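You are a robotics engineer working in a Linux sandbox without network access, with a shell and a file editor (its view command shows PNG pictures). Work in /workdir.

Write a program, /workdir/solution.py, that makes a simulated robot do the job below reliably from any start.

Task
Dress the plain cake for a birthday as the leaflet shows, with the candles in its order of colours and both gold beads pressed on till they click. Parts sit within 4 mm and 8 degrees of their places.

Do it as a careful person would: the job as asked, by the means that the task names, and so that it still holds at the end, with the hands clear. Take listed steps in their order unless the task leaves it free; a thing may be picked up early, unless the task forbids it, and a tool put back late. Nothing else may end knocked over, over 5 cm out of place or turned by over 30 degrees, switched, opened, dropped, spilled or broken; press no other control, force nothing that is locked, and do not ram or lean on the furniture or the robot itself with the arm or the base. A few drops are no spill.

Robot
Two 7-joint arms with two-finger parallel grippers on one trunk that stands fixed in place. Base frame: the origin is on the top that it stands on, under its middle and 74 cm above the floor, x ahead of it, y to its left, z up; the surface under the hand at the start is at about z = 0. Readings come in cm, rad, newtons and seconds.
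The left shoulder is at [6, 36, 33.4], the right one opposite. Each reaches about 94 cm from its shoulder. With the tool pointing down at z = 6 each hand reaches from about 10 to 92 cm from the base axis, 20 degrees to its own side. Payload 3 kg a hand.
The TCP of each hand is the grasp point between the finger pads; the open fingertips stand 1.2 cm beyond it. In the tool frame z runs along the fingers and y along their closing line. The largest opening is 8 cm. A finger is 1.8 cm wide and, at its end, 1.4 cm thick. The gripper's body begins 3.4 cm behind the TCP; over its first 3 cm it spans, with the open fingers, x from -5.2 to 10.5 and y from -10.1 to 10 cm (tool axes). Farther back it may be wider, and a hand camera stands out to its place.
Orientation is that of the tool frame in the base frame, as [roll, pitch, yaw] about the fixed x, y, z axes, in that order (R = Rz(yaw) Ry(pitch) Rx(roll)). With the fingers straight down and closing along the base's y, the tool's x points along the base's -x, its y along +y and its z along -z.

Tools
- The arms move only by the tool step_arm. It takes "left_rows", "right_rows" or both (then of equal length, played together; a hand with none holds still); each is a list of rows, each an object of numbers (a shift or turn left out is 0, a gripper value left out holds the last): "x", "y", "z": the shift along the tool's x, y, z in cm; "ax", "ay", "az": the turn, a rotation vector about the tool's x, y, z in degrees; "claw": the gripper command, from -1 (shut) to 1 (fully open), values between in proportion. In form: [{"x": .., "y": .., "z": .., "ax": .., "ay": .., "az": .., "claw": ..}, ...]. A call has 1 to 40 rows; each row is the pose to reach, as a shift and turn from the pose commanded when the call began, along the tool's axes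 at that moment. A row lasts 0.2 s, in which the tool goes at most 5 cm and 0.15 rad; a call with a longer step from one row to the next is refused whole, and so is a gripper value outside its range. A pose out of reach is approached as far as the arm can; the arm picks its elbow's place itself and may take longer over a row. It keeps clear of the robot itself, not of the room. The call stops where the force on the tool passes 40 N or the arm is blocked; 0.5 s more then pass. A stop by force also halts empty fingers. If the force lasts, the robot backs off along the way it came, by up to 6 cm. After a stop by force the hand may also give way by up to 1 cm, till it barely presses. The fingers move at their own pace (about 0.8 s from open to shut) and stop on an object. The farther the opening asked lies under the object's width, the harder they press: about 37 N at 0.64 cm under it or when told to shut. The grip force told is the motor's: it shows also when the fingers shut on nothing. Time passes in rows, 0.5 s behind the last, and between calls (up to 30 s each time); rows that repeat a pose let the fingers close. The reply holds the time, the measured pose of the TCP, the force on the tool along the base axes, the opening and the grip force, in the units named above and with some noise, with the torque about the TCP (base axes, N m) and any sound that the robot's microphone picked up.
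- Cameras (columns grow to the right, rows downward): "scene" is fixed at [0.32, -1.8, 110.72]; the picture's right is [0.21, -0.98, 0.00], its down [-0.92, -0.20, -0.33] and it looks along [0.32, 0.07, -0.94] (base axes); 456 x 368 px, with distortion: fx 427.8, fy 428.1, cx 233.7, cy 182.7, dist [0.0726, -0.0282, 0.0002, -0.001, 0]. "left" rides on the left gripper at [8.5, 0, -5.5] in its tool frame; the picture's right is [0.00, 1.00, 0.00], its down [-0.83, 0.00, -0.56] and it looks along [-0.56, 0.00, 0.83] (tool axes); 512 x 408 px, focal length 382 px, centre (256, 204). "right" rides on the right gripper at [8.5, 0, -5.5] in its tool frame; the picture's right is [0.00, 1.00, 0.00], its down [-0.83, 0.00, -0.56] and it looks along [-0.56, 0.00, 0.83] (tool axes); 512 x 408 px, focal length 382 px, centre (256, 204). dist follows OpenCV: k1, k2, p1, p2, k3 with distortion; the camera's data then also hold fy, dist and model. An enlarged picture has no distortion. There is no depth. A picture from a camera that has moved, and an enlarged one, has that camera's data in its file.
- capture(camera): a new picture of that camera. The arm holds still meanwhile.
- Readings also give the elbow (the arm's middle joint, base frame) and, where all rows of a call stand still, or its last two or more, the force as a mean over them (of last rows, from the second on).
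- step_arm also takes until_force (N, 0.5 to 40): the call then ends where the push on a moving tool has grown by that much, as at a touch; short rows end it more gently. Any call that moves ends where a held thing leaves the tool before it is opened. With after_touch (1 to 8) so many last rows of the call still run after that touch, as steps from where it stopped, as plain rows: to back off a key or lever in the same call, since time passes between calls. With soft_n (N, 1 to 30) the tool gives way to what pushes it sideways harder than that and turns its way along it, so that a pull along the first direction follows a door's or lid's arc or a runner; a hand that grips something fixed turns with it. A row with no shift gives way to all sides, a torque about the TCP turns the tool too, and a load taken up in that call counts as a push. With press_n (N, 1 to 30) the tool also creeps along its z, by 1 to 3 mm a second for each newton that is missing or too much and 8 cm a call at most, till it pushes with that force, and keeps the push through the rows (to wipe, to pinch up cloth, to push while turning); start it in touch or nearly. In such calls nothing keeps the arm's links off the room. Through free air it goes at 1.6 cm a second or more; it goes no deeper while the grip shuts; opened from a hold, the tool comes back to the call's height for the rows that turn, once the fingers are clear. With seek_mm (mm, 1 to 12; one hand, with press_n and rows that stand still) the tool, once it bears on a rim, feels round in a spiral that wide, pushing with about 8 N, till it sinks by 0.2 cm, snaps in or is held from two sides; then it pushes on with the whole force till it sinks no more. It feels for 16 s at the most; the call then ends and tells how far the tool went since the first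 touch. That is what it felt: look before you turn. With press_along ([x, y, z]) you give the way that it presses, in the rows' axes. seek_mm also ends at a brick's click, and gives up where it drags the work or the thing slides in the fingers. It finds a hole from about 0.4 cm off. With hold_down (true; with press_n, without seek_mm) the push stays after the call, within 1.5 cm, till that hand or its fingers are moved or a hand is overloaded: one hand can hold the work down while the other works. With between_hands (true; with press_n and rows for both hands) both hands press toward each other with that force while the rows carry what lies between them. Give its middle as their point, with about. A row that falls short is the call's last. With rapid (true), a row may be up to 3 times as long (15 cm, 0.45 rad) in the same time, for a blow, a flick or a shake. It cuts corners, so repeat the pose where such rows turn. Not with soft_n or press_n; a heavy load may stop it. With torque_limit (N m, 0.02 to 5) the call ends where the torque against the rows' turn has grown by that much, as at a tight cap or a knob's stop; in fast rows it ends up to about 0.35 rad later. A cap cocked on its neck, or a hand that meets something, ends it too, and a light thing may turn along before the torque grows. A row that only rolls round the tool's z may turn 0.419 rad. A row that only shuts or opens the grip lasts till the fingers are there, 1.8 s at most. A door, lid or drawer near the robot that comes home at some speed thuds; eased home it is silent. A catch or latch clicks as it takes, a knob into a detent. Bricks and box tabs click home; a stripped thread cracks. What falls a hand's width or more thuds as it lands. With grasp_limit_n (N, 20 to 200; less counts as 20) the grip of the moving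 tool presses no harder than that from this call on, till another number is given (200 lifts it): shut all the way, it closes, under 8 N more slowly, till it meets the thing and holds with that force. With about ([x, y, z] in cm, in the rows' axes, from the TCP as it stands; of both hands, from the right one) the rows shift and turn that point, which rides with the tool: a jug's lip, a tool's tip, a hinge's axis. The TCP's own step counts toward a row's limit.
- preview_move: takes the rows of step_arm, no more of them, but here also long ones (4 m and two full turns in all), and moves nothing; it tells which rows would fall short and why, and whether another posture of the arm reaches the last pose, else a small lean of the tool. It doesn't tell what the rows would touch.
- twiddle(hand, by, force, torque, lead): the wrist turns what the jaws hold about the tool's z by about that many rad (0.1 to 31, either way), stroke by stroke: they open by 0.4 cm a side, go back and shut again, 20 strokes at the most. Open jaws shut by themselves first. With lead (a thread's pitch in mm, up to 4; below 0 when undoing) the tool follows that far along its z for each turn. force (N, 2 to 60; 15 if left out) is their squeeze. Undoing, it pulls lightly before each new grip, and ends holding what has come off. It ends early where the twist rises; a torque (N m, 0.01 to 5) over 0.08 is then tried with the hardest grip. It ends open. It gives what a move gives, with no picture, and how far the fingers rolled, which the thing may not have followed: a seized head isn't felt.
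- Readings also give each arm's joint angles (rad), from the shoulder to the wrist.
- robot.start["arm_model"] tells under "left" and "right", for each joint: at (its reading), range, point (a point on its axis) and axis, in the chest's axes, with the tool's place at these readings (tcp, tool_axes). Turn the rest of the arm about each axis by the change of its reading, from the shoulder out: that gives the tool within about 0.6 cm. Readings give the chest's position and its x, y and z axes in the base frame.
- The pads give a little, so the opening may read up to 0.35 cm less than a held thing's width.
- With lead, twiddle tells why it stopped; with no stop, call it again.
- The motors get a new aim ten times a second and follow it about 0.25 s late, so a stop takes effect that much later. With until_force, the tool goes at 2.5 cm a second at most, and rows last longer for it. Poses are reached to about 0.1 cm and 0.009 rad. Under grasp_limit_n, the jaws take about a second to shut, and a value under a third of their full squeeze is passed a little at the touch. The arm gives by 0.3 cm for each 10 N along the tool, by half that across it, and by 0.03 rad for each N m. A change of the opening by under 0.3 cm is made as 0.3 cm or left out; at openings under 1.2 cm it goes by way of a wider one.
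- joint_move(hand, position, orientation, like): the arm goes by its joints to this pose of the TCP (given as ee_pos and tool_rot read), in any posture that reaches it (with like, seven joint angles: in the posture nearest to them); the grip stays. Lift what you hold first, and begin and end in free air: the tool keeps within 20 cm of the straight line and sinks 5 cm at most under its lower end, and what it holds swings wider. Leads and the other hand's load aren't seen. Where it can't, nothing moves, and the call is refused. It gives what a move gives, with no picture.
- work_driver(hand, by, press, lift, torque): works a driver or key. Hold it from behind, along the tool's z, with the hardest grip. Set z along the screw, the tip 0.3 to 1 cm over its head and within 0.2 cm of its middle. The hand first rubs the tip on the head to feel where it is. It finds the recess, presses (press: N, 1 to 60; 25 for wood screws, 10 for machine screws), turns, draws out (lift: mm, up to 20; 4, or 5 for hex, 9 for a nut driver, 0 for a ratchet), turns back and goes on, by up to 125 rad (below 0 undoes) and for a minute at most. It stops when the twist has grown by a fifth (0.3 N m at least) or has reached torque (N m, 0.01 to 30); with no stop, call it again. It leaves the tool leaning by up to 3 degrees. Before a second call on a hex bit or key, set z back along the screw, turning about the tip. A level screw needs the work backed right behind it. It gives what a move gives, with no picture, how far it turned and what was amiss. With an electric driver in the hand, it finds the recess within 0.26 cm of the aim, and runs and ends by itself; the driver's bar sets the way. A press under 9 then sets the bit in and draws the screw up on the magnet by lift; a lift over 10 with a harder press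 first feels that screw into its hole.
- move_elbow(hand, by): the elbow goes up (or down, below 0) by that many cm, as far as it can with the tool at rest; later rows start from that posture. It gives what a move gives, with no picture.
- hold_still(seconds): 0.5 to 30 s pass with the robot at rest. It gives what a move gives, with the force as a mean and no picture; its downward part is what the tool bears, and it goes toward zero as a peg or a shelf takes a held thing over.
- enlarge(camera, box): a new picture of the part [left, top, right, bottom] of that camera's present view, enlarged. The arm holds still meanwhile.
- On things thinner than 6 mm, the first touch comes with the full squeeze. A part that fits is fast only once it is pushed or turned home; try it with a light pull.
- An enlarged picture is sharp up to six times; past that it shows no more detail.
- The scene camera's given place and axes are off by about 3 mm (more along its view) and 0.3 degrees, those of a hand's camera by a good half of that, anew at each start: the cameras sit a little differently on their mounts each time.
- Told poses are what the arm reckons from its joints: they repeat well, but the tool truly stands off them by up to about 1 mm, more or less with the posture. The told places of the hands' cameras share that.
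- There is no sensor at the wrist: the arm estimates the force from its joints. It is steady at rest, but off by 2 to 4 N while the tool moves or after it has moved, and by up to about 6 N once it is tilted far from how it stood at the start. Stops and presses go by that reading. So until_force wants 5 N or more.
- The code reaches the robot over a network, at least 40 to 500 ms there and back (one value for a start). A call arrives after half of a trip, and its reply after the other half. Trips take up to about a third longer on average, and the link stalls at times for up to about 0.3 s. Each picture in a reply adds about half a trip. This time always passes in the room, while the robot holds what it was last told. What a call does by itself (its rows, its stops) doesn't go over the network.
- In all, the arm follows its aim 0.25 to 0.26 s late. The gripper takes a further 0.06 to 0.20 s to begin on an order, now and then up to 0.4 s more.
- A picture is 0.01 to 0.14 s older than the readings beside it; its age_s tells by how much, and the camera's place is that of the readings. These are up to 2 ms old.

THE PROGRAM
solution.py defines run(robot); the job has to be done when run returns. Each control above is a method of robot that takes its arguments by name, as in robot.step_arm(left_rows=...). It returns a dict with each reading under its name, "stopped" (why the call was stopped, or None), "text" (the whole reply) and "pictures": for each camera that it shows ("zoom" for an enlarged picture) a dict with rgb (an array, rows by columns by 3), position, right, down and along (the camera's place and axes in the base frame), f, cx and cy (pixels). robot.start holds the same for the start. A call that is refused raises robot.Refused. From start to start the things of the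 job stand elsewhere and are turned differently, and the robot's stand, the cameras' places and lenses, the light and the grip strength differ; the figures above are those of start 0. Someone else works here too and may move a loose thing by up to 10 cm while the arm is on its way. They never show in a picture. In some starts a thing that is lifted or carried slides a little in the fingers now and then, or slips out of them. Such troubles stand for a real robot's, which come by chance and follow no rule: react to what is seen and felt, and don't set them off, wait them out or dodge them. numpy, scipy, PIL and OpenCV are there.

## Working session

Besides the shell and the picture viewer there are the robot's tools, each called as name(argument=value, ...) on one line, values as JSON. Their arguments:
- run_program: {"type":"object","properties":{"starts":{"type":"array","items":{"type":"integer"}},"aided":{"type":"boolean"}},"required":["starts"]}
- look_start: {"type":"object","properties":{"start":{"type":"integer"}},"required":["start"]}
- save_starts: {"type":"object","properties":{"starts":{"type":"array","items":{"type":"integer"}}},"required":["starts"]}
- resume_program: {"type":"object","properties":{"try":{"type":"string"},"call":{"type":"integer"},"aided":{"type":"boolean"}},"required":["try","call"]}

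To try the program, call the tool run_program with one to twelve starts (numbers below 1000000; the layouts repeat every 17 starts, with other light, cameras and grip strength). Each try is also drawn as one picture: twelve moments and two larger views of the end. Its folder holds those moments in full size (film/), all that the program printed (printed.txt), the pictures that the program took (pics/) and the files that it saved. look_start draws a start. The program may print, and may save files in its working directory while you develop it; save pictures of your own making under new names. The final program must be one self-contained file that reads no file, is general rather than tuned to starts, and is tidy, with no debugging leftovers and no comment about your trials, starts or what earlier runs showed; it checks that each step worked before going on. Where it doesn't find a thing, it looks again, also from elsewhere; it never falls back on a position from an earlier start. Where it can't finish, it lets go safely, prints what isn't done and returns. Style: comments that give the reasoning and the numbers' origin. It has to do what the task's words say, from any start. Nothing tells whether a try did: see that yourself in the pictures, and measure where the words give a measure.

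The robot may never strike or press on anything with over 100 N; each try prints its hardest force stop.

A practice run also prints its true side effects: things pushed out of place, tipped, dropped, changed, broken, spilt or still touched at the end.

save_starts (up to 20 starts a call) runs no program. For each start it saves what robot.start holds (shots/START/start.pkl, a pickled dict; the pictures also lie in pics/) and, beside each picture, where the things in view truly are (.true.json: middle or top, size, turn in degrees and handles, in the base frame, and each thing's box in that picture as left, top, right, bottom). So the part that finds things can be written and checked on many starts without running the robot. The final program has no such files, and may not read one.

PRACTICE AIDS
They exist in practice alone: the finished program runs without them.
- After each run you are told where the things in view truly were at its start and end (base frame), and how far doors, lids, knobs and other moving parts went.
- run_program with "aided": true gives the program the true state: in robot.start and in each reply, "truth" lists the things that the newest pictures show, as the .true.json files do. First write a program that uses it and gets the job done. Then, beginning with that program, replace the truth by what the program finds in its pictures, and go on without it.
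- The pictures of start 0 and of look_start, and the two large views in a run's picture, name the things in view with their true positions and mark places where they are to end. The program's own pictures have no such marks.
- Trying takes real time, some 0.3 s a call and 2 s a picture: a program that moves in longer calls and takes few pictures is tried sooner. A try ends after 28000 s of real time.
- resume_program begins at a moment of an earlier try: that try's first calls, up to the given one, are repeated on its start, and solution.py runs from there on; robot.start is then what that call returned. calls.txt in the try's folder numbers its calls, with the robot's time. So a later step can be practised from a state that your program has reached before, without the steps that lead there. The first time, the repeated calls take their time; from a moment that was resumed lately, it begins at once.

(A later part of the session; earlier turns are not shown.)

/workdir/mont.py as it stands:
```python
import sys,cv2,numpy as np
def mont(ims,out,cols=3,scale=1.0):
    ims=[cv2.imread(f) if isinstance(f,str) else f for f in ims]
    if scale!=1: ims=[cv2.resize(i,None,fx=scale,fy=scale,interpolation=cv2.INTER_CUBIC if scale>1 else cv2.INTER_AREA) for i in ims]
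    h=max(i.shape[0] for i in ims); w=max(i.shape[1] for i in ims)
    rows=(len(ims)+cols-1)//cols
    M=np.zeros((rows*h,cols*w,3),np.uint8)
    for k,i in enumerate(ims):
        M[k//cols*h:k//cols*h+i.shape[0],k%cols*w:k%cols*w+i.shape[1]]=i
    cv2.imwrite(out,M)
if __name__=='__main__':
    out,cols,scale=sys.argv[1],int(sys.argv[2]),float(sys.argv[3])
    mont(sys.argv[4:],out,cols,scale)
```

```bash
cd /workdir; sed -n 261,520p src/p8_job.py; cat dev/hooks.py build.py
```

```text
    def keep_to_plan(self, arm, target, stance, opening, part=None):
        """A corrected pose may differ a little from the planned one, as long as the hand still has room."""
        shift = norm(target[:3, 3] - stance.tool[:3, 3])
        twist = Rotation.from_matrix(target[:3, :3].T @ stance.tool[:3, :3]).magnitude()
        tips, rest = self.scene.world(part).hand_room(shifted(target, EZ * 0.15)[None], opening, 1)[:, 0]
        if shift > 1 or twist > 12 * DEG or tips <= 0 or rest < -0.05:
            raise Trouble(f'the {arm.side} hand needs a new plan')

    def see_load(self, arm, view, screens):
        """Measures how the part sits in the fingers now; it may have slid or turned between the pads."""
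        self.check_load(arm)
        pivot, held = EZ * 0.3, arm.held
        guesses = [held.loosened(0.01, 0.1 * DEG).favoured(0.5)]
        for angle in (-20, -10, 0, 10, 20):
            T = pose(pivot, turn_y(angle * DEG)) @ shifted(held.T, -pivot)
            guesses.append(Estimate.about(held.shape, T, (0.3, 0.02, 0.3), np.array([0.5, 5, 0.5]) * DEG, pivot))
        fit = best_fits([guess.moved(arm.tool) for guess in guesses], view, 4, screens)[0]
        if fit.support > 0.35:
            arm.held = fit.moved(inverse(arm.tool))
        return fit.support > 0.35

    def hand_over(self, giver, meeting):
        taker, part, grip = self.arms[OTHER[giver.side]], giver.part, meeting.grip
        self.travel(giver, meeting.giver)
        taker.open_to(grip.opening)
        self.travel(taker, meeting.taker, make_room=False)
        giver.rest()
        self.check_load(giver)
        part.estimate, start = giver.held.moved(giver.tool).loosened(0.1), taker.tool
        try:
            for short in (2, 0):
                view = taker.picture(apply(part.estimate.T, part.kind.shape.box), 1)
                if not part.follow(view, [giver.screen()], (0.4, 8 * DEG)):
                    raise Trouble(f'the {part.kind.name} is not to be seen in the other hand')
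                giver.held = part.estimate.moved(inverse(giver.tool))
                target = aim(start, part.kind, part.estimate.T, grip.held)
                if hand_world(giver.tool, giver.opening).hand_room(target[None], grip.opening, 1).min() <= 0:
                    raise Trouble('the hands need a new plan')
                taker.reach(target @ pose(-EZ * short), guard=12)
            taker.shut_on(part, grip)
        except Trouble:
            taker.open_to(grip.opening)
            taker.glide(start)
            giver.rest()
            raise
        giver.let_go(giver.grip.opening)
        giver.glide(giver.tool @ pose(-EZ * BACK), 1.0)
        self.travel(giver, parked_joints(giver.side), make_room=False)

    def lay_down(self, arm, stance):
        self.travel(arm, stance.joints)
        # The guard ends the way down if the part meets the table early.
        arm.reach(shifted(stance.tool, EZ * stance.rise))
        arm.glide(stance.tool, 0.2, guard=6)
        self.check_load(arm)
        self.scene.parts.append(arm.let_go(for_leaving(arm.grip).opening))
        arm.withdraw(stance)

    def line_up(self, arm, place, stance):
        """Brings the part to just over its place, watching both in the same picture. Returns the tool's pose at home."""
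        kind = place.kind
        for gap in (2.0, 0.4, 0.4, 0.4):
            points = np.vstack([place.mouths(self.scene), apply(arm.tool @ arm.held.T, kind.shape.box)])
            view = arm.picture(points, 1.5) if place.on else arm.picture()
            if not self.see_load(arm, view, self.scene.screens()):
                raise Trouble(f'the {kind.name} is not to be seen in the hand')
            for mark in place.marks(self.scene):
                screens = self.scene.screens(mark) + [(kind.shape, arm.tool @ arm.held.T)]
                if not mark.follow(view, screens, (0.3, 1.5 * DEG)) and gap > 1:
                    self.cake_in_doubt = True
                    raise Trouble(f'the place of the {place.name} is not where it was')
            home = aim(stance.tool, kind, place.goal(self.scene), arm.held.T)
            self.keep_to_plan(arm, home, stance, for_leaving(arm.grip).opening)
            over = shifted(home, EZ * (kind.entry + gap))
            miss = apply(over @ arm.held.T, np.zeros(3)) - apply(arm.tool @ arm.held.T, np.zeros(3))
            if gap < 1 and norm(miss[:2]) < 0.06 and abs(miss[2]) < 0.2:
                break
            arm.reach(over, 1.0)
        return home

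    def press_bead(self, arm, home):
        """Pushes the bead down its pole a millimetre at a time till it clicks."""
        idle, start, pushed = arm.force[2], arm.tool, 0
        clicked = False
        while not clicked and arm.force[2] - idle < 32 and pushed < 3.0:
            step = 0.12 if arm.force[2] - idle > 4 or arm.tool[2, 3] < home[2, 3] + 0.6 else 0.25
            reply = arm.glide(shifted(arm.tool, -EZ * step))
            clicked, pushed = 'snap' in reply['text'] or 'click' in reply['text'], pushed + step
            # A push that builds up while the bead is still high means that it sits on the pole's end.
            if arm.force[2] - idle > 8 and arm.tool[2, 3] > home[2, 3] + BEAD.entry - 0.3:
                break
        # The arm is a spring: it is eased back before the fingers open.
        arm.rise(max(pushed - (start[2, 3] - arm.tool[2, 3]), 0))
        return clicked

    def push_home(self, arm, kind, home):
        """Lowers a loosely fitting part, the first bit slowly. Once it is well in, it may slide the rest by itself."""
        for left, step, guard in ((kind.entry - 0.5, 0.08, 6), (0.3 if kind is BANNER else 0.08, 0.25, 8)):
            if arm.glide(shifted(home, EZ * left), step, guard)['stopped']:
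                break
        return arm.tool[2, 3] - home[2, 3] < 0.5 * kind.entry

    def insert(self, arm, place, stance):
        self.travel(arm, stance.joints)
        kind, part = place.kind, arm.part
        try:
            home = self.line_up(arm, place, stance)
            went_in = self.press_bead(arm, home) if kind is BEAD else self.push_home(arm, kind, home)
            # A part that has slipped out this close to its place may well have slid into it.
            if not went_in and not arm.has_lost():
                raise Trouble(f'the {place.name} did not go in')
            part.loose = not went_in and kind is BEAD
            self.scene.parts.append(arm.let_go(for_leaving(arm.grip).opening))
        finally:
            arm.withdraw(stance)
        part.estimate = Estimate.about(kind.shape, place.goal(self.scene), (0.05, 0.05, 0.15), DEG)
        if not self.sits(arm.picture(apply(part.estimate.T, kind.shape.box), 1.5), part, place):
            raise Trouble(f'the {place.name} is not seen to sit right')
        place.part, part.place = part, place

    def sits(self, view, part, place):
        return part.follow(view, self.scene.screens(part), (0.3, 3 * DEG)) and place.holds(self.scene, part)

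    def fill(self, place):
        """Gets one place filled, deciding anew after each step from what is known then."""
        self.shunned = []
        for _ in range(self.ROUNDS):
            try:
                self.advance(place)
            except Trouble as trouble:
                print(f'{place.name}: {trouble}')
            if place.part:
                return
        self.empty_hands()

    def advance(self, place):
        for arm in self.arms.values():
            if arm.part:
                arm.rest()
                self.check_load(arm)
        if self.cake_in_doubt:
            self.cake_in_doubt = False
            self.find_cake_again()
        arm = next((arm for arm in self.arms.values() if arm.part), None)
        if arm is None:
            for board, T in list(self.scene.boards.items()):
                if board.kind is place.kind and (place.kind, place.colour) in self.missing():
                    self.find_board(T[:3, 3])
            if (place.kind, place.colour) in self.missing():
                self.search_everywhere(self.last_seen)
            parts = [part for part in self.scene.parts
                     if not part.place and (part.kind, part.colour) == (place.kind, place.colour)]
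            if not parts:
                raise Trouble('it cannot be found')
            goal = place.goal(self.scene)[:3, 3]
            part = min(parts, key=lambda part: norm(part.estimate.centre - goal) + 8 * part.failures)
            part.failures += 1
            return self.pick(part, place)
        planner = Planner(self.scene, arm.part, place.goal(self.scene), self.shunned)
        grip = arm.grip._replace(held=arm.held.T)
        arm.setbacks += 1
        if arm.setbacks <= 3 and (stance := planner.placing(arm.side, grip)):
            self.shunned.append((arm.side, stance.tool))
            self.insert(arm, place, stance)
        elif arm.setbacks <= 3 and (meeting := planner.handing_over(arm.side, grip)):
            self.hand_over(arm, meeting)
        elif stance := planner.laying_down(arm.side, grip) or planner.laying_down(arm.side, grip, anyhow=True):
            self.lay_down(arm, stance)
        else:
            raise Trouble('there is no way on with this grip')

    def empty_hands(self):
        """Puts down what is still held: at an open place if there is a way, or else gently straight below."""
        for arm in self.arms.values():
            if arm.part:
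                planner = Planner(self.scene, arm.part, None, [])
                with contextlib.suppress(Trouble):
                    if stance := planner.laying_down(arm.side, arm.grip._replace(held=arm.held.T), anyhow=True):
                        self.lay_down(arm, stance)
            if arm.part:
                drop = arm.tool[2, 3] - self.scene.surface(arm.tool[:3, 3])[2]
                arm.glide(shifted(arm.tool, -EZ * drop), 1.0, guard=6)
                self.scene.parts.append(arm.let_go(arm.grip.opening))
                arm.rise(10)

    # ------------------------------------------------------------ the whole

    def lay_out(self, colours):
        """The places in the leaflet's order. The arc is filled from its middle, where fingers have the least room."""
        poles = [Place(f'{side} pole', POLE, hole=hole) for side, hole in zip(('left', 'right'), POLE_HOLES)]
        banner = Place('banner', BANNER, on=poles)
        beads = [Place(f'bead on the {pole.name}', BEAD, on=[pole], after=[banner]) for pole in poles]
        holders = [Place(f'holder {i + 1}', HOLDER, hole=hole) for i, hole in enumerate(HOLDER_HOLES)]
        candles = [Place(f'{colour} candle', CANDLE, colour, on=[holder]) for colour, holder in zip(colours, holders)]
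        self.places = [*poles, banner, *beads] + [row[i] for row in (holders, candles) for i in (2, 1, 3, 0, 4)]

    def inspect(self):
        """Looks at the work from up to four sides. A part that none of them shows in its place is to be done again."""
        doubtful = [place for place in self.places if place.part]
        for facing in (np.pi, 2, -2, None):
            if not doubtful:
                return
            middle = self.scene.cake.estimate.centre + EZ * 5
            arm = self.go_look(middle, 34, (45, 35, 55), facing)
            view = arm.picture([middle], 12)
            doubtful = [place for place in doubtful if not self.sits(view, place.part, place)]
            if len(doubtful) > len(self.places) / 2:
                self.find_cake_again()
        for place in doubtful:
            if not any(place in other.needs and other.part and other not in doubtful for other in self.places):
                place.part.place = None
                place.part = None

    def dress_cake(self):
        for arm in self.arms.values():
            arm.rise(14)
        self.lay_out(self.find_leaflet())
        self.survey()
        self.search_everywhere()
        for _ in range(3):
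            for place in self.places:
                if not place.part and all(other.part for other in place.needs):
                    self.fill(place)
            self.inspect()
            if all(place.part for place in self.places):
                return

    def finish(self):
        """Lets go of everything, clears the hands and tells what is not done."""
        with contextlib.suppress(Trouble):
            self.empty_hands()
        for arm in self.arms.values():
            with contextlib.suppress(Trouble):
                self.travel(arm, parked_joints(arm.side), make_room=False)
        undone = [place.name for place in self.places if not place.part] if self.places else ['everything']
        print('Not done: ' + ', '.join(undone) if undone else 'The cake is dressed.')


def run(robot):
    job = Job(robot)
    try:
        job.dress_cake()
    except Trouble as trouble:
        print('Stopped:', trouble)
    finally:
        job.finish()
# ---- DEV HOOKS
import time as _time, pickle as _pickle, traceback as _tb, sys as _sys
np.set_printoptions(precision=2, suppress=True, linewidth=200)
class _D: t=0; n=0; rec=[]; f=None; depth=0; truth=[]; quiet=False
def _log(*a):
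    if _D.f is None: _D.f=open('log.txt','w')
    print('%4d %5.0f %4.0f'%(_D.n,_D.t,_time.process_time()),' '*_D.depth+' '.join(str(x) for x in a),file=_D.f,flush=True)
class _Rec:
    def __init__(s,robot):
        s.robot,s.Refused,s.start=robot,robot.Refused,robot.start
        _D.rec.append(('start',{},robot.start))
    def __getattr__(s,name):
        def call(**k):
            _D.n+=1
            try: r=getattr(s.robot,name)(**k)
            except s.Refused as e:
                _D.rec.append((name,k,str(e))); _log('REFUSED',name,e); raise
            _D.t=r.get('time',_D.t)
            if r.get('truth'): _D.truth=r['truth']
            if r.get('stopped'): _log('STOPPED',name,r['stopped'])
            for l in r['text'].split('\n'):
                if 'heard' in l: _log('HEARD',l)
            _D.rec.append((name,k,{**r,'pictures':{c:{**p,'rgb':None} for c,p in r.get('pictures',{}).items()}}))
            return r
        return call
def _est(e): return '%s t%.0f s%.2f e%.1f'%(e.centre,angle_between(e.T[:3,2],EZ)/DEG,e.support,e.evidence)
def _err(e):
    c=[t for t in _D.truth if 'centre' in t]
    if not c: return ''
    t=min(c,key=lambda t:norm(np.array(t['centre'])-e.centre)); d=e.centre-t['centre']
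    return 'err %s t%s'%(d,t.get('tilt')) if norm(d)<3 else 'err ?'
def _wrap(cls,name,before=None,after=None):
    f=getattr(cls,name)
    def g(*a,**k):
        if before: _log(name,before(*a,**k)); _D.depth+=1
        try: r=f(*a,**k)
        except Trouble as e:
            if not getattr(e,'logged',0): _log('TROUBLE in',name,e); e.logged=1
            raise
        finally:
            if before: _D.depth-=1
        if after: _log(name,'->',after(r,*a,**k))
        return r
    setattr(cls,name,g)
def _tilt(T): return '%s p%.0f y%.0f'%(T[:3,3].round(1),angle_between(T[:3,2],-EZ)/DEG,np.arctan2(-T[1,0],-T[0,0])/DEG)
_wrap(Job,'fill',lambda s,p:'===== '+p.name)
_wrap(Job,'find_leaflet',lambda s:'',lambda r,s:(r,_est(s.scene.leaflet)))
_wrap(Job,'survey',lambda s:'',lambda r,s:(_est(s.scene.cake.estimate),len(s.scene.boards),[p.colour for p in s.scene.parts]))
_wrap(Job,'examine',None,lambda r,s,arm,spot,k,c:'%s %s %s'%(c,spot,[_est(p.estimate) for p in s.scene.parts[-1:] if norm((p.estimate.centre-spot)[:2])<3]))
_wrap(Job,'study',lambda s,p:p.kind.name+' '+_est(p.estimate),lambda r,s,p:_est(p.estimate)+' '+_err(p.estimate))
_wrap(Job,'inspect',lambda s:'')
_wrap(Job,'pick',lambda s,p,pl:p.kind.name)
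_wrap(Job,'go_look',None,lambda r,*a,**k:r.side+' '+_tilt(r.tool))
_wrap(Job,'see_load',None,lambda r,s,arm,*a:'%s s%.2f d%s a%.1f %s'%(r,arm.held.support,arm.held.centre-apply(arm.grip.held,arm.held.shape.centre),angle_between(arm.held.T[:3,2],arm.grip.held[:3,2])/DEG,_err(arm.held.moved(arm.tool))))
_wrap(Job,'hand_over',lambda s,g,m:g.side)
_wrap(Job,'lay_down',lambda s,a,st:a.side+' '+_tilt(st.tool))
_wrap(Job,'insert',lambda s,a,p,st:a.side+' '+_tilt(st.tool))
_wrap(Job,'press_bead',None,lambda r,s,arm,home:(r,arm.tool[2,3]-home[2,3]))
_wrap(Job,'push_home',None,lambda r,s,arm,k,home:(r,(arm.tool-home)[:3,3],arm.force))
_wrap(Job,'sits',None,lambda r,s,v,p,pl:(pl.name,r,_est(p.estimate),p.estimate.centre-apply(pl.goal(s.scene),p.kind.shape.centre),_err(p.estimate)))
_wrap(Planner,'picking',None,lambda r,s:r and '%s %s held %s a%.0f rise %s'%(r[0],_tilt(r[2].tool),r[1].held[:3,3],angle_between(r[1].held[:3,2],-EZ)/DEG,r[2].away))
_wrap(Arm,'shut_on',None,lambda r,s,p,g:'%.2f of %.2f'%(s.opening,g.width))
_follow=Thing.follow
def _f(s,view,*a,**k):
    c=s.estimate.centre; r=_follow(s,view,*a,**k)
    _log('follow',getattr(getattr(s,'kind',0),'name','cake'),r,'d',s.estimate.centre-c,_est(s.estimate),_err(s.estimate) if hasattr(s,'kind') else ''); return r
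Thing.follow=_f
_run=run
def run(robot):
    try: (globals().get('probe') or _run)(_Rec(robot))
    except Exception: _log(_tb.format_exc()); print(_tb.format_exc()[-500:])
    finally:
        _log('END')
        if not _D.quiet: _pickle.dump(_D.rec,open('rec.pkl','wb'))
import sys,glob
s=''.join(open(f).read() for f in sorted(glob.glob('/workdir/src/p*.py')))
if 'dev' in sys.argv: s+='\n\n'+open('/workdir/dev/hooks.py').read()
for a in sys.argv[1:]:
    if a.endswith('.py'): s+='\n\n'+open(a).read()
compile(s,'solution.py','exec')
open('/workdir/solution.py','w').write(s); print(s.count('\n'),'lines')
```

```bash
cd /workdir; R=$(ls -d runs/027*); ls $R; grep -n "" $R/log.txt | cut -c1-210 | sed -n 1,130p; cat dev/calib.py; cat dev/replay.py
```

```text
calls.txt
film
film.png
log.txt
pics
printed.txt
rec.pkl
solution.py
1:   2     8    0 find_leaflet 
2:   6    14    0  go_look -> right [31.2  0.  44.9] p8 y0
3:   8    14    1 find_leaflet -> (['red', 'yellow', 'green', 'blue', 'purple'], '[60.21 -0.48 13.88] t60 s0.55 e47.2')
4:   8    14    1 survey 
5:  12    23    1  go_look -> left [39.8  1.  45.6] p34 y15
6:  18    31    2  go_look -> right [ 40.7 -26.4  40.6] p34 y-15
7:  22    35    2  go_look -> right [ 33.4 -21.8  32.6] p4 y-15
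8:  27    42    2  go_look -> left [38.4 30.4 40.6] p34 y15
9:  31    46    2  go_look -> left [32.5 29.8 34. ] p14 y15
10:  36    53    3  go_look -> right [ 39.7 -31.1  45.6] p34 y-15
11:  41    60    3  go_look -> left [39.8 31.  45.6] p34 y15
12:  44    64    3  go_look -> left [39.5 58.  35.7] p34 y15
13:  46    64    3 survey -> ('[33.88  3.93  7.53] t0 s0.00 e0.0', 2, ['gold', 'gold', 'yellow', 'purple', 'blue', 'red', 'green'])
14:  48    67    3 go_look -> left [39.8 31.  45.7] p34 y15
15:  50    67    3 examine -> gold [ 7.56 46.65  0.  ] []
16:  51    67    4 examine -> gold [32.74 17.48  0.  ] []
17:  52    67    4 examine -> gold [36.6  48.49  0.  ] []
18:  53    67    5 examine -> gold [ 9.07 28.85  0.  ] []
19:  54    67    5 examine -> gold [10.27 43.53  0.  ] []
20:  55    67    5 examine -> gold [25.25 57.76  0.  ] []
21:  56    67    6 examine -> gold [21.93 31.47  0.  ] []
22:  57    67    6 examine -> gold [56.08 22.45  0.  ] []
23:  58    67    7 examine -> white [43.16 35.55  0.7 ] ['[42.96 35.77  1.9 ] t99 s0.85 e6.6']
24:  59    67    7 examine -> white [29.18 48.79  0.  ] ['[29.28 48.88  1.87] t180 s0.72 e4.2']
25:  60    67    8 examine -> white [31.94 24.62  0.7 ] ['[32.   24.77  1.67] t100 s0.70 e4.3']
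26:  61    67    9 examine -> white [46.09 39.73  0.7 ] ['[45.74 39.55  2.56] t1 s0.84 e7.3']
27:  62    67    9 examine -> white [46.78 22.72  0.  ] ['[46.42 23.13  2.09] t1 s0.78 e6.3']
28:  66    84    9 go_look -> right [ 39.9 -30.9  45.6] p34 y-15
29:  68    84   12 examine -> pink [ 25.45 -36.91   0.  ] []
30:  69    84   12 examine -> gold [ 20.63 -20.25   0.  ] ['[ 20.45 -20.08   0.61] t6 s0.90 e3.5']
31:  70    84   13 examine -> gold [ 46.67 -39.42   0.  ] ['[ 46.69 -39.44   1.1 ] t179 s0.86 e4.1']
32:  70    84   13 fill ===== left pole
33:  70    84   13  pick pole
34:  70    84   14   picking -> right [ 43.4 -19.7  13.8] p0 y92 held [-0.  0. 13.] a0 rise [0.  0.  2.5]
35:  74    96   14   follow pole True d [-0.11  0.1   0.04] [ 43.33 -19.6    8.31] t0 s0.78 e9.6 err [ 0.03  0.   -0.09] t0
36:  76    98   14   follow pole True d [ 0.01  0.04 -0.1 ] [ 43.34 -19.56   8.21] t1 s0.77 e9.4 err [ 0.04  0.04 -0.19] t0
37:  78   102   14   shut_on -> 0.61 of 0.60
38:  81   106   14  insert right [39.9  0.4 18.2] p0 y91
39:  84   109   14   see_load -> True s0.70 d[-0.05 -0.   -0.11] a0.1 err [ 0.02  0.06 -0.14] t1
40:  84   109   14   follow cake True d [ 0.02  0.02 -0.03] [33.9   3.95  7.5 ] t0 s0.63 e11.8 
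41:  86   111   15   see_load -> True s0.67 d[-0.06 -0.   -0.1 ] a0.1 err [ 0.01  0.02 -0.14] t1
42:  86   111   15   follow cake True d [-0.    0.01  0.  ] [33.89  3.96  7.51] t0 s0.65 e12.7 
43:  88   113   15   see_load -> True s0.66 d[-0.07 -0.01 -0.08] a0.1 err [ 0.02  0.05 -0.17] t1
44:  88   113   15   follow cake True d [-0.01 -0.    0.  ] [33.88  3.95  7.51] t0 s0.67 e13.2 
45:  90   120   15   push_home -> (np.True_, array([0.02, 0.03, 0.08]), array([0.5, 0.9, 4.3]))
46:  94   124   15   follow pole True d [ 0.03  0.08 -0.19] [39.95  0.5  12.52] t1 s0.83 e10.1 err [ 0.05  0.   -0.18] t0
47:  94   124   15   sits -> ('left pole', True, '[39.95  0.5  12.52] t1 s0.83 e10.1', array([ 0.03,  0.08, -0.19]), 'err [ 0.05  0.   -0.18] t0')
48:  94   124   15 fill ===== right pole
49:  94   124   15  pick pole
50:  94   124   16   picking -> right [ 44.7 -29.7  13.8] p0 y71 held [-0.  0. 13.] a0 rise [0.  0.  2.5]
51:  98   130   16   follow pole True d [-0.06  0.13  0.04] [ 44.58 -29.55   8.32] t0 s0.79 e9.9 err [-0.02  0.05 -0.08] t0
52: 100   132   16   follow pole True d [-0.    0.01 -0.01] [ 44.58 -29.54   8.31] t0 s0.82 e11.6 err [-0.02  0.06 -0.09] t0
53: 102   137   16   shut_on -> 0.58 of 0.60
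54: 105   141   16  insert right [27.9  0.3 18.2] p0 y111
55: 109   147   16   see_load -> True s0.73 d[-0.13 -0.   -0.01] a0.4 err [-0.02  0.13 -0.08] t0
56: 109   147   17   follow cake True d [ 0.02  0.02 -0.02] [33.9   3.97  7.49] t0 s0.64 e12.3 
57: 111   149   17   see_load -> True s0.74 d[-0.16 -0.    0.02] a0.5 err [-0.05  0.07 -0.08] t1
58: 111   149   17   follow cake True d [ 0.02 -0.   -0.  ] [33.91  3.97  7.49] t0 s0.66 e13.2 
59: 113   151   17   see_load -> True s0.73 d[-0.17 -0.    0.04] a0.6 err [-0.05  0.09 -0.12] t1
60: 113   151   17   follow cake True d [0.01 0.   0.01] [33.92  3.97  7.5 ] t0 s0.68 e13.3 
61: 115   157   17   push_home -> (np.True_, array([0.02, 0.01, 0.03]), array([0. , 1.4, 2.6]))
62: 119   161   17   follow pole True d [-0.02  0.08 -0.19] [27.94  0.38 12.52] t1 s0.77 e8.8 err [-0.06  0.08 -0.18] t0
63: 119   161   17   sits -> ('right pole', True, '[27.94  0.38 12.52] t1 s0.77 e8.8', array([-0.02,  0.08, -0.19]), 'err [-0.06  0.08 -0.18] t0')
64: 119   161   17 fill ===== banner
65: 119   161   17  pick banner
66: 119   161   17   study banner [ 31.27 -35.22   2.28] t3 s0.84 e21.2
67: 121   165   17    go_look -> right [ 34.  -32.5  23.2] p34 y45
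68: 124   172   19    go_look -> right [ 38.6 -42.6  20.8] p6 y135
69: 125   172   19   study -> [ 31.25 -35.15   2.32] t2 s0.65 e37.8 err [ 0.05 -0.05  0.02] t0
70: 125   172   19   picking -> right [ 31.3 -35.1   3.4] p2 y15 held [0.1 0.  2.6] a0 rise [0.  0.  3.5]
71: 128   178   19   follow banner True d [-0.15 -0.05  0.19] [ 31.1  -35.2    2.51] t1 s0.78 e18.0 err [-0.1  -0.1   0.21] t0
72: 130   180   19   follow banner True d [0.03 0.02 0.18] [ 31.12 -35.19   2.7 ] t1 s0.88 e18.2 err [-0.08 -0.09  0.4 ] t0
73: 132   184   19   shut_on -> 0.24 of 0.30
74: 135   188   20  insert right [34.1  0.5 18.4] p0 y1
75: 136   188   21   REFUSED joint_move it found no way there; nothing moved
76: 137   188   21   REFUSED joint_move it found no way there; nothing moved
77: 143   199   21   see_load -> True s0.82 d[ 0.04 -0.01  0.16] a0.5 err [-0.08 -0.03  0.19] t0
78: 143   199   21   follow pole True d [ 0.04 -0.17  0.14] [39.98  0.34 12.66] t0 s0.45 e0.7 err [ 0.08 -0.16 -0.04] t0
79: 143   199   21   follow pole True d [ 0.07 -0.09  0.13] [28.02  0.29 12.64] t0 s0.66 e2.9 err [ 0.02 -0.01 -0.06] t0
80: 145   200   21   see_load -> True s0.82 d[ 0.04 -0.02  0.17] a0.5 err [-0.03 -0.03  0.27] t1
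81: 145   200   21   follow pole True d [-0.    0.03  0.  ] [39.98  0.37 12.67] t0 s0.70 e3.5 err [ 0.08 -0.13 -0.03] t0
82: 145   200   21   follow pole True d [ 0.01  0.01 -0.03] [28.03  0.29 12.61] t0 s0.63 e2.8 err [ 0.03 -0.01 -0.09] t0
83: 147   203   21   see_load -> True s0.84 d[ 0.04 -0.02  0.17] a0.5 err [-0.13 -0.11  0.28] t1
84: 147   203   21   follow pole True d [ 0.3  -0.08 -0.22] [40.28  0.29 12.44] t1 s0.61 e1.8 err [ 0.38 -0.21 -0.26] t0
85: 147   203   21   follow pole True d [-0.01 -0.02 -0.04] [28.01  0.27 12.57] t0 s0.70 e3.1 err [ 0.01 -0.03 -0.13] t0
86: 149   204   21   see_load -> True s0.83 d[ 0.04 -0.01  0.17] a0.6 err [-0.01 -0.13  0.18] t1
87: 149   204   21   follow pole True d [ 0.14 -0.   -0.12] [40.42  0.29 12.32] t1 s0.73 e2.7 err [ 0.42 -0.21 -0.38] t0
88: 149   204   22   follow pole True d [ 0.02 -0.01 -0.03] [28.04  0.26 12.55] t0 s0.67 e3.0 err [ 0.04 -0.04 -0.15] t0
89: 150   206   22   STOPPED step_arm stopped in row 6 (right hand): the force on the tool changed by as much as was asked; the commanded pose now lies on the row's line, as far along as the tool got
90: 150   206   22   push_home -> (np.False_, array([0.03, 0.09, 4.63]), array([1. , 1.4, 6.6]))
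91: 152   209   22   TROUBLE in insert the banner did not go in
92: 153   210   22  insert right [34.1  0.4 18.5] p1 y-179
93: 156   216   22   see_load -> True s0.91 d[ 0.03 -0.    0.11] a1.7 err [-0.    0.01  0.21] t0
94: 156   216   22   follow pole True d [-0.62  0.12  0.04] [39.8   0.41 12.36] t1 s0.63 e2.1 err [-0.1  -0.09 -0.34] t0
95: 156   216   22   follow pole True d [-0.09  0.07  0.09] [27.94  0.33 12.64] t0 s0.73 e4.2 err [-0.06  0.03 -0.06] t0
96: 158   218   22   see_load -> True s0.92 d[0.03 0.   0.11] a1.7 err [-0.01 -0.07  0.25] t1
97: 158   218   22   follow pole True d [-0.01 -0.01  0.03] [39.78  0.4  12.38] t1 s0.67 e3.1 err [-0.12 -0.1  -0.32] t0
98: 158   218   22   follow pole True d [-0.07  0.08  0.02] [27.87  0.41 12.67] t3 s0.66 e2.4 err [-0.13  0.11 -0.03] t0
99: 160   220   22   see_load -> True s0.90 d[0.03 0.   0.11] a1.7 err [ 0.04 -0.05  0.35] t1
100: 160   220   22   follow pole True d [ 0.05 -0.    0.01] [39.84  0.39 12.4 ] t0 s0.67 e2.6 err [-0.06 -0.11 -0.3 ] t0
101: 160   220   22   follow pole True d [-0.1  -0.13 -0.07] [27.77  0.28 12.59] t1 s0.70 e2.0 err [-0.23 -0.02 -0.11] t1
102: 162   222   22   see_load -> True s0.89 d[0.03 0.   0.11] a1.7 err [ 0.01 -0.06  0.3 ] t1
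103: 162   222   22   follow pole True d [-0.    0.01 -0.02] [39.84  0.41 12.38] t0 s0.72 e3.4 err [-0.06 -0.09 -0.32] t0
104: 162   222   22   follow pole True d [-0.02  0.06  0.02] [27.76  0.34 12.62] t1 s0.54 e1.2 err [-0.14  0.04 -0.08] t1
105: 165   230   22   push_home -> (np.True_, array([ 0.04, -0.01,  0.38]), array([0.2, 0. , 3.5]))
106: 169   235   23   follow banner True d [0.06 0.01 0.35] [33.92  0.3  17.64] t0 s0.79 e18.1 err [ 0.02 -0.    0.14] t0
107: 169   235   23   sits -> ('banner', np.False_, '[33.92  0.3  17.64] t0 s0.79 e18.1', array([0.06, 0.01, 0.35]), 'err [ 0.02 -0.    0.14] t0')
108: 169   235   23   TROUBLE in insert the banner is not seen to sit right
109: 169   235   23  pick banner
110: 169   235   23   study banner [33.92  0.3  17.64] t0 s0.79 e18.1
111: 173   245   23    go_look -> left [37.4  2.3 38.5] p34 y30
112: 176   252   25    go_look -> left [33.9 10.8 36.1] p6 y-90
113: 177   252   25   study -> [33.86  0.34 17.59] t3 s0.83 e39.7 err [-0.04  0.04  0.09] t0
114: 177   252   25 fill ===== bead on the left pole
115: 177   252   25  pick bead
116: 177   252   25   study bead [ 20.45 -20.08   0.61] t6 s0.90 e3.5
117: 181   259   25    go_look -> right [ 24.3 -19.   13.4] p34 y15
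118: 188   272   25    go_look -> left [ 17.8 -15.6  13.5] p6 y-60
119: 189   272   26   study -> [ 20.43 -19.99   1.11] t4 s0.86 e6.3 err [-0.07  0.11  0.21] t0
120: 189   272   26   picking -> left [ 20.4 -19.9   1.8] p6 y133 held [-0.13  0.    1.54] a10 rise [0.  0.  3.5]
121: 193   281   26   follow bead True d [ 0.18 -0.21 -0.03] [ 20.61 -20.2    1.08] t2 s0.77 e2.0 err [ 0.11 -0.1   0.18] t0
122: 195   283   26   follow bead True d [-0.01 -0.01 -0.03] [ 20.6  -20.21   1.06] t2 s0.77 e2.5 err [ 0.1  -0.11  0.16] t0
123: 197   287   26   shut_on -> 1.56 of 1.68
124: 200   291   26  insert left [40.   0.3 20.6] p10 y-29
125: 204   297   26   see_load -> True s0.77 d[-0.08  0.01  0.  ] a0.6 err [-0.13  0.05  0.23] t3
126: 204   297   27   follow pole True d [ 0.11 -0.01  0.21] [39.95  0.4  12.58] t0 s0.76 e2.3 err [ 0.05 -0.1  -0.12] t0
127: 206   299   27   see_load -> True s0.76 d[-0.08  0.01  0.01] a0.3 err [-0.11  0.07  0.19] t2
128: 206   299   27   follow pole True d [-0.   -0.01  0.04] [39.94  0.39 12.62] t0 s0.65 e1.5 err [ 0.04 -0.11 -0.08] t0
129: 208   301   27   see_load -> True s0.71 d[-0.08  0.01  0.01] a0.3 err [-0.13  0.02  0.15] t2
130: 208   301   27   follow pole True d [-0.01  0.02  0.08] [39.94  0.4  12.7 ] t0 s0.76 e1.2 err [ 0.04 -0.1   0.  ] t0
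import sys; sys.path.insert(0,'/workdir'); sys.path.insert(0,'/workdir/dev')
from refine import *
NAMES={'pole bead':BEAD,'birthday banner':BANNER,'banner pole':POLE,'candle holder':HOLDER}
def mkview(d):
    return View(cv2.imread(d['file'])[:,:,::-1].copy(),d['camera'],d['f'],d['middle'],[(Shape((0,0,-5),1,1,[Block(*b) for b in hand_boxes(d['opening'])[:8]]),d['tool'])])
def kind_of(t): return NAMES.get(t['name'],CANDLE if t['name'].endswith('candle') else None)
def samples(kind,far=30,pat='*'):
    out=[]
    for f in sorted(glob.glob('/workdir/data/V%s.pkl'%pat)):
        for d in pickle.load(open(f,'rb')):
            if d['held']: continue
            for t in d['truth']:
                if kind_of(t) is not kind: continue
                c=np.array(t['centre']); foot=t['foot_top_z'][0]
                if norm(c-d['camera'][:3,3])>far or c[2]>25: continue
                v=mkview(d)
                if not v.shows(v.project(c),10) or v.pixels_per_cm(c)<20: continue
                tilt=t.get('tilt',0); 
                if tilt in(0,180) or kind is BEAD:
                    base=min((0,0.8,0.9,5.2,5.39,7.8,16.0,19.35),key=lambda z:abs(z-foot))
                    if abs(base-foot)>0.12: continue
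                else: base=0.8 if foot>0.5 else 0 
                az=[t['yaw']*DEG] if not kind.round else np.arange(0,360,15 if 5<tilt<175 else 360)*DEG
                gs=[Estimate.about(kind.shape,kind.resting(np.array([c[0],c[1],base]),a,tilt*DEG),(0.15,0.15,0.2),np.array([1,1,6])*DEG) for a in az]
                fit=best_fits(gs,v,3)[0]
                if fit.support<0.55: continue
                z=apply(kind.standing_on(np.array([0,0,base]),fit.T[:3,:3]),kind.shape.centre)[2] if 5<tilt<175 else base+kind.shape.centre[2]
                out.append((f[-14:-4],d['call'],v,fit,z,c,tilt))
    return out
if __name__=='__main__':
    for kind in (BEAD,BANNER,POLE,HOLDER,CANDLE):
        if sys.argv[1:] and kind.name not in sys.argv: continue
        R=[]
        for f,call,v,fit,z,c,tilt in samples(kind):
            ray=fit.centre-v.eye; k=(z-v.eye[2])/ray[2]; R.append((k-1)*100)
            if 'v' in sys.argv: print(kind.name,f,call,'t',tilt,'d %.0f px/cm %.0f s %.2f dz %.2f ratio %.1f%%'%(norm(ray),v.pixels_per_cm(c),fit.support,fit.centre[2]-z,R[-1]),(v.eye+ray*k-c)[:2])
        print(kind.name,len(R),'mean %.2f sd %.2f'%(np.mean(R),np.std(R)))
"""python3 dev/replay.py RUN [own]: re-runs src (or the run's own solution.py) on the recorded replies."""
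import sys,glob,pickle,os,re
sys.path.insert(0,'/workdir'); sys.path.insert(0,'/workdir/dev')
import cv2,numpy as np
class End(BaseException): pass
def rundir(r):
    if r=='last': return sorted(glob.glob('/workdir/runs/*'),key=lambda s:int(os.path.basename(s).split('_')[0]))[-1]
    return r if os.path.isdir(r) else glob.glob('/workdir/runs/*%s'%r)[-1]
def records(run):
    run=rundir(run); rec=pickle.load(open(run+'/rec.pkl','rb'))
    files=sorted((f for f in glob.glob(run+'/pics/*.png') if not os.path.basename(f).startswith('000')),key=lambda f:int(os.path.basename(f).split('_')[0]))
    k=0
    for n,a,r in rec[1:]:
        if not isinstance(r,str):
            for p in r['pictures'].values(): p['file']=files[k]; k+=1
    return rec
def filled(p):
    if p['rgb'] is None: p['rgb']=cv2.imread(p['file'])[:,:,::-1].copy()
    return p
class Replay:
    class Refused(Exception): pass
    def __init__(s,run,upto=10**9):
        s.rec=records(run); s.start=s.rec[0][2]; s.i=0; s.upto=upto
    def __getattr__(s,name):
        def call(**k):
            s.i+=1
            if s.i>=len(s.rec) or s.i>s.upto: raise End('end')
            n,a,r=s.rec[s.i]
            if n!=name: raise End('diverged at %d: %s for %s'%(s.i,name,n))
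            if isinstance(r,str): raise s.Refused(r)
            return {**r,'pictures':{c:filled(dict(p)) for c,p in r['pictures'].items()}}
        return call
def program(run,own=True):
    G={}
    if own: exec(compile(open(rundir(run)+'/solution.py').read(),rundir(run)+'/solution.py','exec'),G)
    else:
        for f in sorted(glob.glob('/workdir/src/p*.py'))+['/workdir/dev/hooks.py']: exec(compile(open(f).read(),f,'exec'),G)
    G['_D'].quiet=True; G['_D'].f=open('/workdir/v/replay.txt','w'); return G
def play(run,G,upto=10**9):
    """Returns the local variables of each frame at the moment of call upto+1."""
    try: G['run'](Replay(run,upto))
    except End as e:
        print(e); tb=e.__traceback__; F={}
        while tb: F[tb.tb_frame.f_code.co_name]=dict(tb.tb_frame.f_locals); tb=tb.tb_next
        return F
if __name__=='__main__':
    play(sys.argv[1],program(sys.argv[1],'own' in sys.argv))
```

```bash
cd /workdir; ls data/V*; time python3 dev/calib.py v 2>&1 | cut -c1-130 | awk '/mean/ || /bead/ || /banner/' | head -60
```

```text
data/V023_start0.pkl
data/V027_start0.pkl
real	0m0.463s
user	0m0.552s
sys	0m0.049s
```

```bash
cd /workdir; time python3 dev/calib.py v 2>&1 | cut -c1-130 | tail -20; cat dev/views.py dev/lib.py; head -30 dev/refine.py; which awk
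```

```text
"""Collects (call, side, rgb file, camera, f, middle, tool, opening, held?, truth) of a run -> data/V<run>.pkl"""
import sys; sys.path.insert(0,'/workdir')
from dev.replay import *
def gather(run):
    rec=records(run); G=program(run,True); D=G['_D']; out=[]; v0=G['Arm'].view_of
    def view_of(s,p):
        v=v0(s,p)
        if D.n: out.append(dict(call=D.n,side=s.side,file=p['file'],camera=v.camera,f=v.f,middle=v.middle,tool=s.tool,opening=float(s.opening),held=s.part is not None,truth=D.truth))
        return v
    G['Arm'].view_of=view_of
    play(run,G); pickle.dump(out,open('/workdir/data/V%s.pkl'%os.path.basename(rundir(run)),'wb')); print(run,len(out))
if __name__=='__main__':
    for r in sys.argv[1:]: gather(r)
import sys,glob,pickle,time,os
sys.path.insert(0,'/workdir'); sys.path.insert(0,'/workdir/dev')
from mont import mont
for _f in sorted(glob.glob('/workdir/src/p*.py')): exec(compile(open(_f).read(),_f,'exec'))
np.set_printoptions(precision=3, suppress=True, linewidth=150)
def ds(i): return pickle.load(open('/workdir/data/L%d.pkl'%i,'rb'))
def rawview(p,fix=np.eye(4)):
    R=np.stack([p['right'],p['down'],p['along']],1); R=Rotation.from_matrix(R).as_matrix()
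    return View(p['rgb'],pose(p['position'],R)@fix,p['f'],(p['cx']-0.5,p['cy']-0.5))
def loadpic(f):
    import json
    d=json.load(open(f[:-4]+'.json')); d={k:(np.array(v) if isinstance(v,list) else v) for k,v in d.items()}
    d['rgb']=cv2.imread(f)[:,:,::-1].copy(); return d
def draw(view,ests,screens=(),k=1,crop=None,text=None):
    im=np.ascontiguousarray(view.rgb[:,:,::-1])
    im=cv2.resize(im,None,fx=k,fy=k,interpolation=cv2.INTER_CUBIC)
    for e in (ests if isinstance(ests,list) else [ests]):
        _,px,n,w,_=e.in_view(view,screens)
        for p in px: cv2.circle(im,tuple(np.round(((p+.5)*k-.5)*16).astype(int)),16,(0,0,255),-1,cv2.LINE_AA,4)
    if crop:
        c=(view.project(e.centre)+.5)*k
        im=cv2.getRectSubPix(im,(crop,crop),(float(round(c[0]))+.5*(1-crop%2),float(round(c[1]))+.5*(1-crop%2)))
    if text: cv2.putText(im,text,(2,12),0,0.42,(255,0,0),1)
    return im
def lastrun():
    return sorted(glob.glob('/workdir/runs/*'),key=lambda s:int(os.path.basename(s).split('_')[0]))[-1]
from lib import *
from scipy.spatial import cKDTree
def refine(make,p,sig,obs,iters=6,windows=(4,3,2,1.5,1.5,1.5),verbose=True,nuis=0.0,n_eff=30):
    """obs: list of [views, Estimate(prior), amounts]; returns p. nuis: per-view shift sigma"""
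    p=np.array(p,float); p0=p.copy(); sig=np.array(sig,float); n=len(p)
    for o in obs:
        if len(o)<4: o.append(np.zeros((len(o[0]),3)))
    for it in range(iters):
        shape=make(p); pert=[make(p+np.eye(n)[j]*0.004) if sig[j]>0 else None for j in range(n)]
        H=np.diag(1/np.maximum(sig,1e-6)**2); g=-H@(p-p0); back=[]; sup=[]; rms=[]
        for o in obs:
            views,prior,am,sh=o; prior.shape=shape; e0=prior.changed(am); k=len(am); m=k+3*len(views)
            A=[];B=[];r=[];w=[]
            for iv,v in enumerate(views):
                e=Estimate(shape,shifted(e0.T,sh[iv]*nuis),e0.spread)
                mo,off,wt,cl,err=e.offsets(v,(),0,windows[min(it,len(windows)-1)])
                pts,px,nm,_,_=e.in_view(v,())
                if not len(pts): continue
                rows=shape.visible_edges(e.T,v.eye,v.screens); rows=rows[v.shows(v.project(rows[:,:3]),3)]
                Js=np.zeros((len(pts),n))
                for j,s in enumerate(pert):
                    if s is None: continue
                    eye=apply(inverse(e.T),v.eye)
                    rr=np.vstack([s.drawn]+[q.edges(eye,s.step) for q in s.solids if isinstance(q,Lathe)])
                    q=apply(e.T,rr[:,:3]); d,idx=cKDTree(q).query(pts)
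                    Js[:,j]=((v.project(q[idx])-px)*nm).sum(1)/0.004/err*(d<0.012)
                a=np.zeros((len(pts),m)); a[:,:k]=mo@prior.spread; a[:,k+3*iv:k+3*iv+3]=mo[:,:3]*nuis
                A.append(a);B.append(Js);r.append(off);w.append(n_eff*wt*cl/wt.sum())
            A,B,r,w=np.vstack(A),np.vstack(B),np.concatenate(r),np.concatenate(w)
            width=windows[min(it,len(windows)-1)]*1.5
/bin/awk
real	0m0.364s
user	0m0.493s
sys	0m0.037s
```

```bash
cd /workdir; python3 dev/calib.py v; echo rc $?; tail -30 dev/refine.py; which python3
```

```text
rc 0
            for iv,v in enumerate(views):
                e=Estimate(shape,shifted(e0.T,sh[iv]*nuis),e0.spread)
                mo,off,wt,cl,err=e.offsets(v,(),0,windows[min(it,len(windows)-1)])
                pts,px,nm,_,_=e.in_view(v,())
                if not len(pts): continue
                rows=shape.visible_edges(e.T,v.eye,v.screens); rows=rows[v.shows(v.project(rows[:,:3]),3)]
                Js=np.zeros((len(pts),n))
                for j,s in enumerate(pert):
                    if s is None: continue
                    eye=apply(inverse(e.T),v.eye)
                    rr=np.vstack([s.drawn]+[q.edges(eye,s.step) for q in s.solids if isinstance(q,Lathe)])
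                    q=apply(e.T,rr[:,:3]); d,idx=cKDTree(q).query(pts)
                    Js[:,j]=((v.project(q[idx])-px)*nm).sum(1)/0.004/err*(d<0.012)
                a=np.zeros((len(pts),m)); a[:,:k]=mo@prior.spread; a[:,k+3*iv:k+3*iv+3]=mo[:,:3]*nuis
                A.append(a);B.append(Js);r.append(off);w.append(n_eff*wt*cl/wt.sum())
            A,B,r,w=np.vstack(A),np.vstack(B),np.concatenate(r),np.concatenate(w)
            width=windows[min(it,len(windows)-1)]*1.5
            w0=w.sum(); w=w/(1+(r/width)**2)**2; sup.append(w.sum()/n_eff/len(views)); rms.append(np.sqrt((w*r*r).sum()/w.sum()))
            x=np.r_[am,sh.ravel()]
            Hi=np.linalg.inv(A.T*w@A+np.eye(m)); ga=A.T@(w*r)-x; C=A.T*w@B
            H+=B.T*w@B-C.T@Hi@C; g+=B.T@(w*r)-C.T@Hi@ga; back.append((Hi,ga,C,k))
        dp=np.linalg.solve(H,g); p+=dp
        for o,(Hi,ga,C,k) in zip(obs,back):
            d=Hi@(ga-C@dp); o[2]=o[2]+d[:k]; o[3]=o[3]+d[k:].reshape(-1,3)
        if verbose: print(it,'support %.3f rms %.2f'%(np.mean(sup),np.mean(rms)),'max dp %.4f'%np.abs(dp).max())
    for o in obs: o[1].shape=make(p)
    return p,np.sqrt(np.diag(np.linalg.inv(H)))
a=np.arctan2(0.5625,0.8268)
MOUNT=pose((8.51,0,-5.555),np.stack([EY,[-np.cos(a),0,-np.sin(a)],[-np.sin(a),0,np.cos(a)]],1))
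def tview(p,M=MOUNT): return View(p['rgb'],M,p['f'],(p['cx']-.5,p['cy']-.5))
/bin/python3
```

```bash
cd /workdir; time python3 dev/calib.py bead banner v 2>&1 | cut -c1-130 | head -70;  python3 dev/calib.py pole holder candle
```

```text
bead 027_start0 182 t 0 d 22 px/cm 52 s 0.97 dz 0.29 ratio 1.3% [-0.002 -0.038]
bead 027_start0 189 t 0 d 21 px/cm 68 s 0.79 dz 0.28 ratio 1.7% [ 0.042 -0.087]
bead 027_start0 193 t 0 d 14 px/cm 87 s 0.77 dz 0.25 ratio 2.2% [0.007 0.008]
bead 027_start0 195 t 0 d 11 px/cm 84 s 0.75 dz 0.22 ratio 2.5% [-0.009  0.005]
bead 027_start0 230 t 0 d 13 px/cm 70 s 0.75 dz 0.22 ratio 2.0% [-0.036 -0.08 ]
bead 027_start0 235 t 0 d 22 px/cm 51 s 0.91 dz 0.13 ratio 0.6% [-0.035 -0.102]
bead 027_start0 240 t 0 d 21 px/cm 68 s 0.67 dz 0.17 ratio 1.1% [-0.002 -0.071]
bead 027_start0 246 t 0 d 14 px/cm 86 s 0.78 dz 0.22 ratio 1.7% [-0.046 -0.098]
bead 027_start0 248 t 0 d 12 px/cm 82 s 0.71 dz 0.20 ratio 2.1% [-0.029 -0.104]
bead 027_start0 304 t 180 d 22 px/cm 51 s 0.90 dz 0.28 ratio 1.3% [ 0.014 -0.086]
bead 027_start0 307 t 180 d 22 px/cm 68 s 0.81 dz 0.20 ratio 1.2% [ 0.028 -0.08 ]
bead 027_start0 311 t 180 d 14 px/cm 81 s 0.76 dz 0.20 ratio 1.7% [ 0.029 -0.085]
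bead 027_start0 313 t 180 d 12 px/cm 81 s 0.87 dz 0.15 ratio 1.8% [ 0.042 -0.105]
bead 13 mean 1.63 sd 0.51
banner 023_start0 128 t 0 d 30 px/cm 22 s 0.91 dz -0.00 ratio -0.0% [ 0.029 -0.033]
banner 023_start0 134 t 0 d 30 px/cm 24 s 0.66 dz 0.17 ratio 0.8% [-0.018 -0.152]
banner 023_start0 141 t 0 d 14 px/cm 26 s 0.82 dz 0.05 ratio 0.4% [ 0.021 -0.037]
banner 023_start0 143 t 0 d 12 px/cm 33 s 0.87 dz 0.24 ratio 2.9% [-0.16  -0.095]
banner 027_start0 128 t 0 d 14 px/cm 26 s 0.75 dz 0.08 ratio 0.6% [ 0.037 -0.07 ]
banner 027_start0 130 t 0 d 12 px/cm 32 s 0.86 dz 0.32 ratio 3.8% [ 0.249 -0.01 ]
banner 027_start0 169 t 0 d 17 px/cm 23 s 0.76 dz 0.12 ratio 0.8% [-0.059 -0.001]
banner 027_start0 174 t 0 d 30 px/cm 22 s 0.79 dz -0.00 ratio -0.0% [-0.017  0.003]
banner 027_start0 177 t 0 d 30 px/cm 24 s 0.78 dz 0.12 ratio 0.5% [-0.054 -0.032]
banner 9 mean 1.11 sd 1.27
pole 12 mean -0.72 sd 0.15
holder 13 mean 0.76 sd 1.52
candle 1 mean 1.09 sd 0.00
real	0m1.665s
user	0m1.754s
sys	0m0.074s
```

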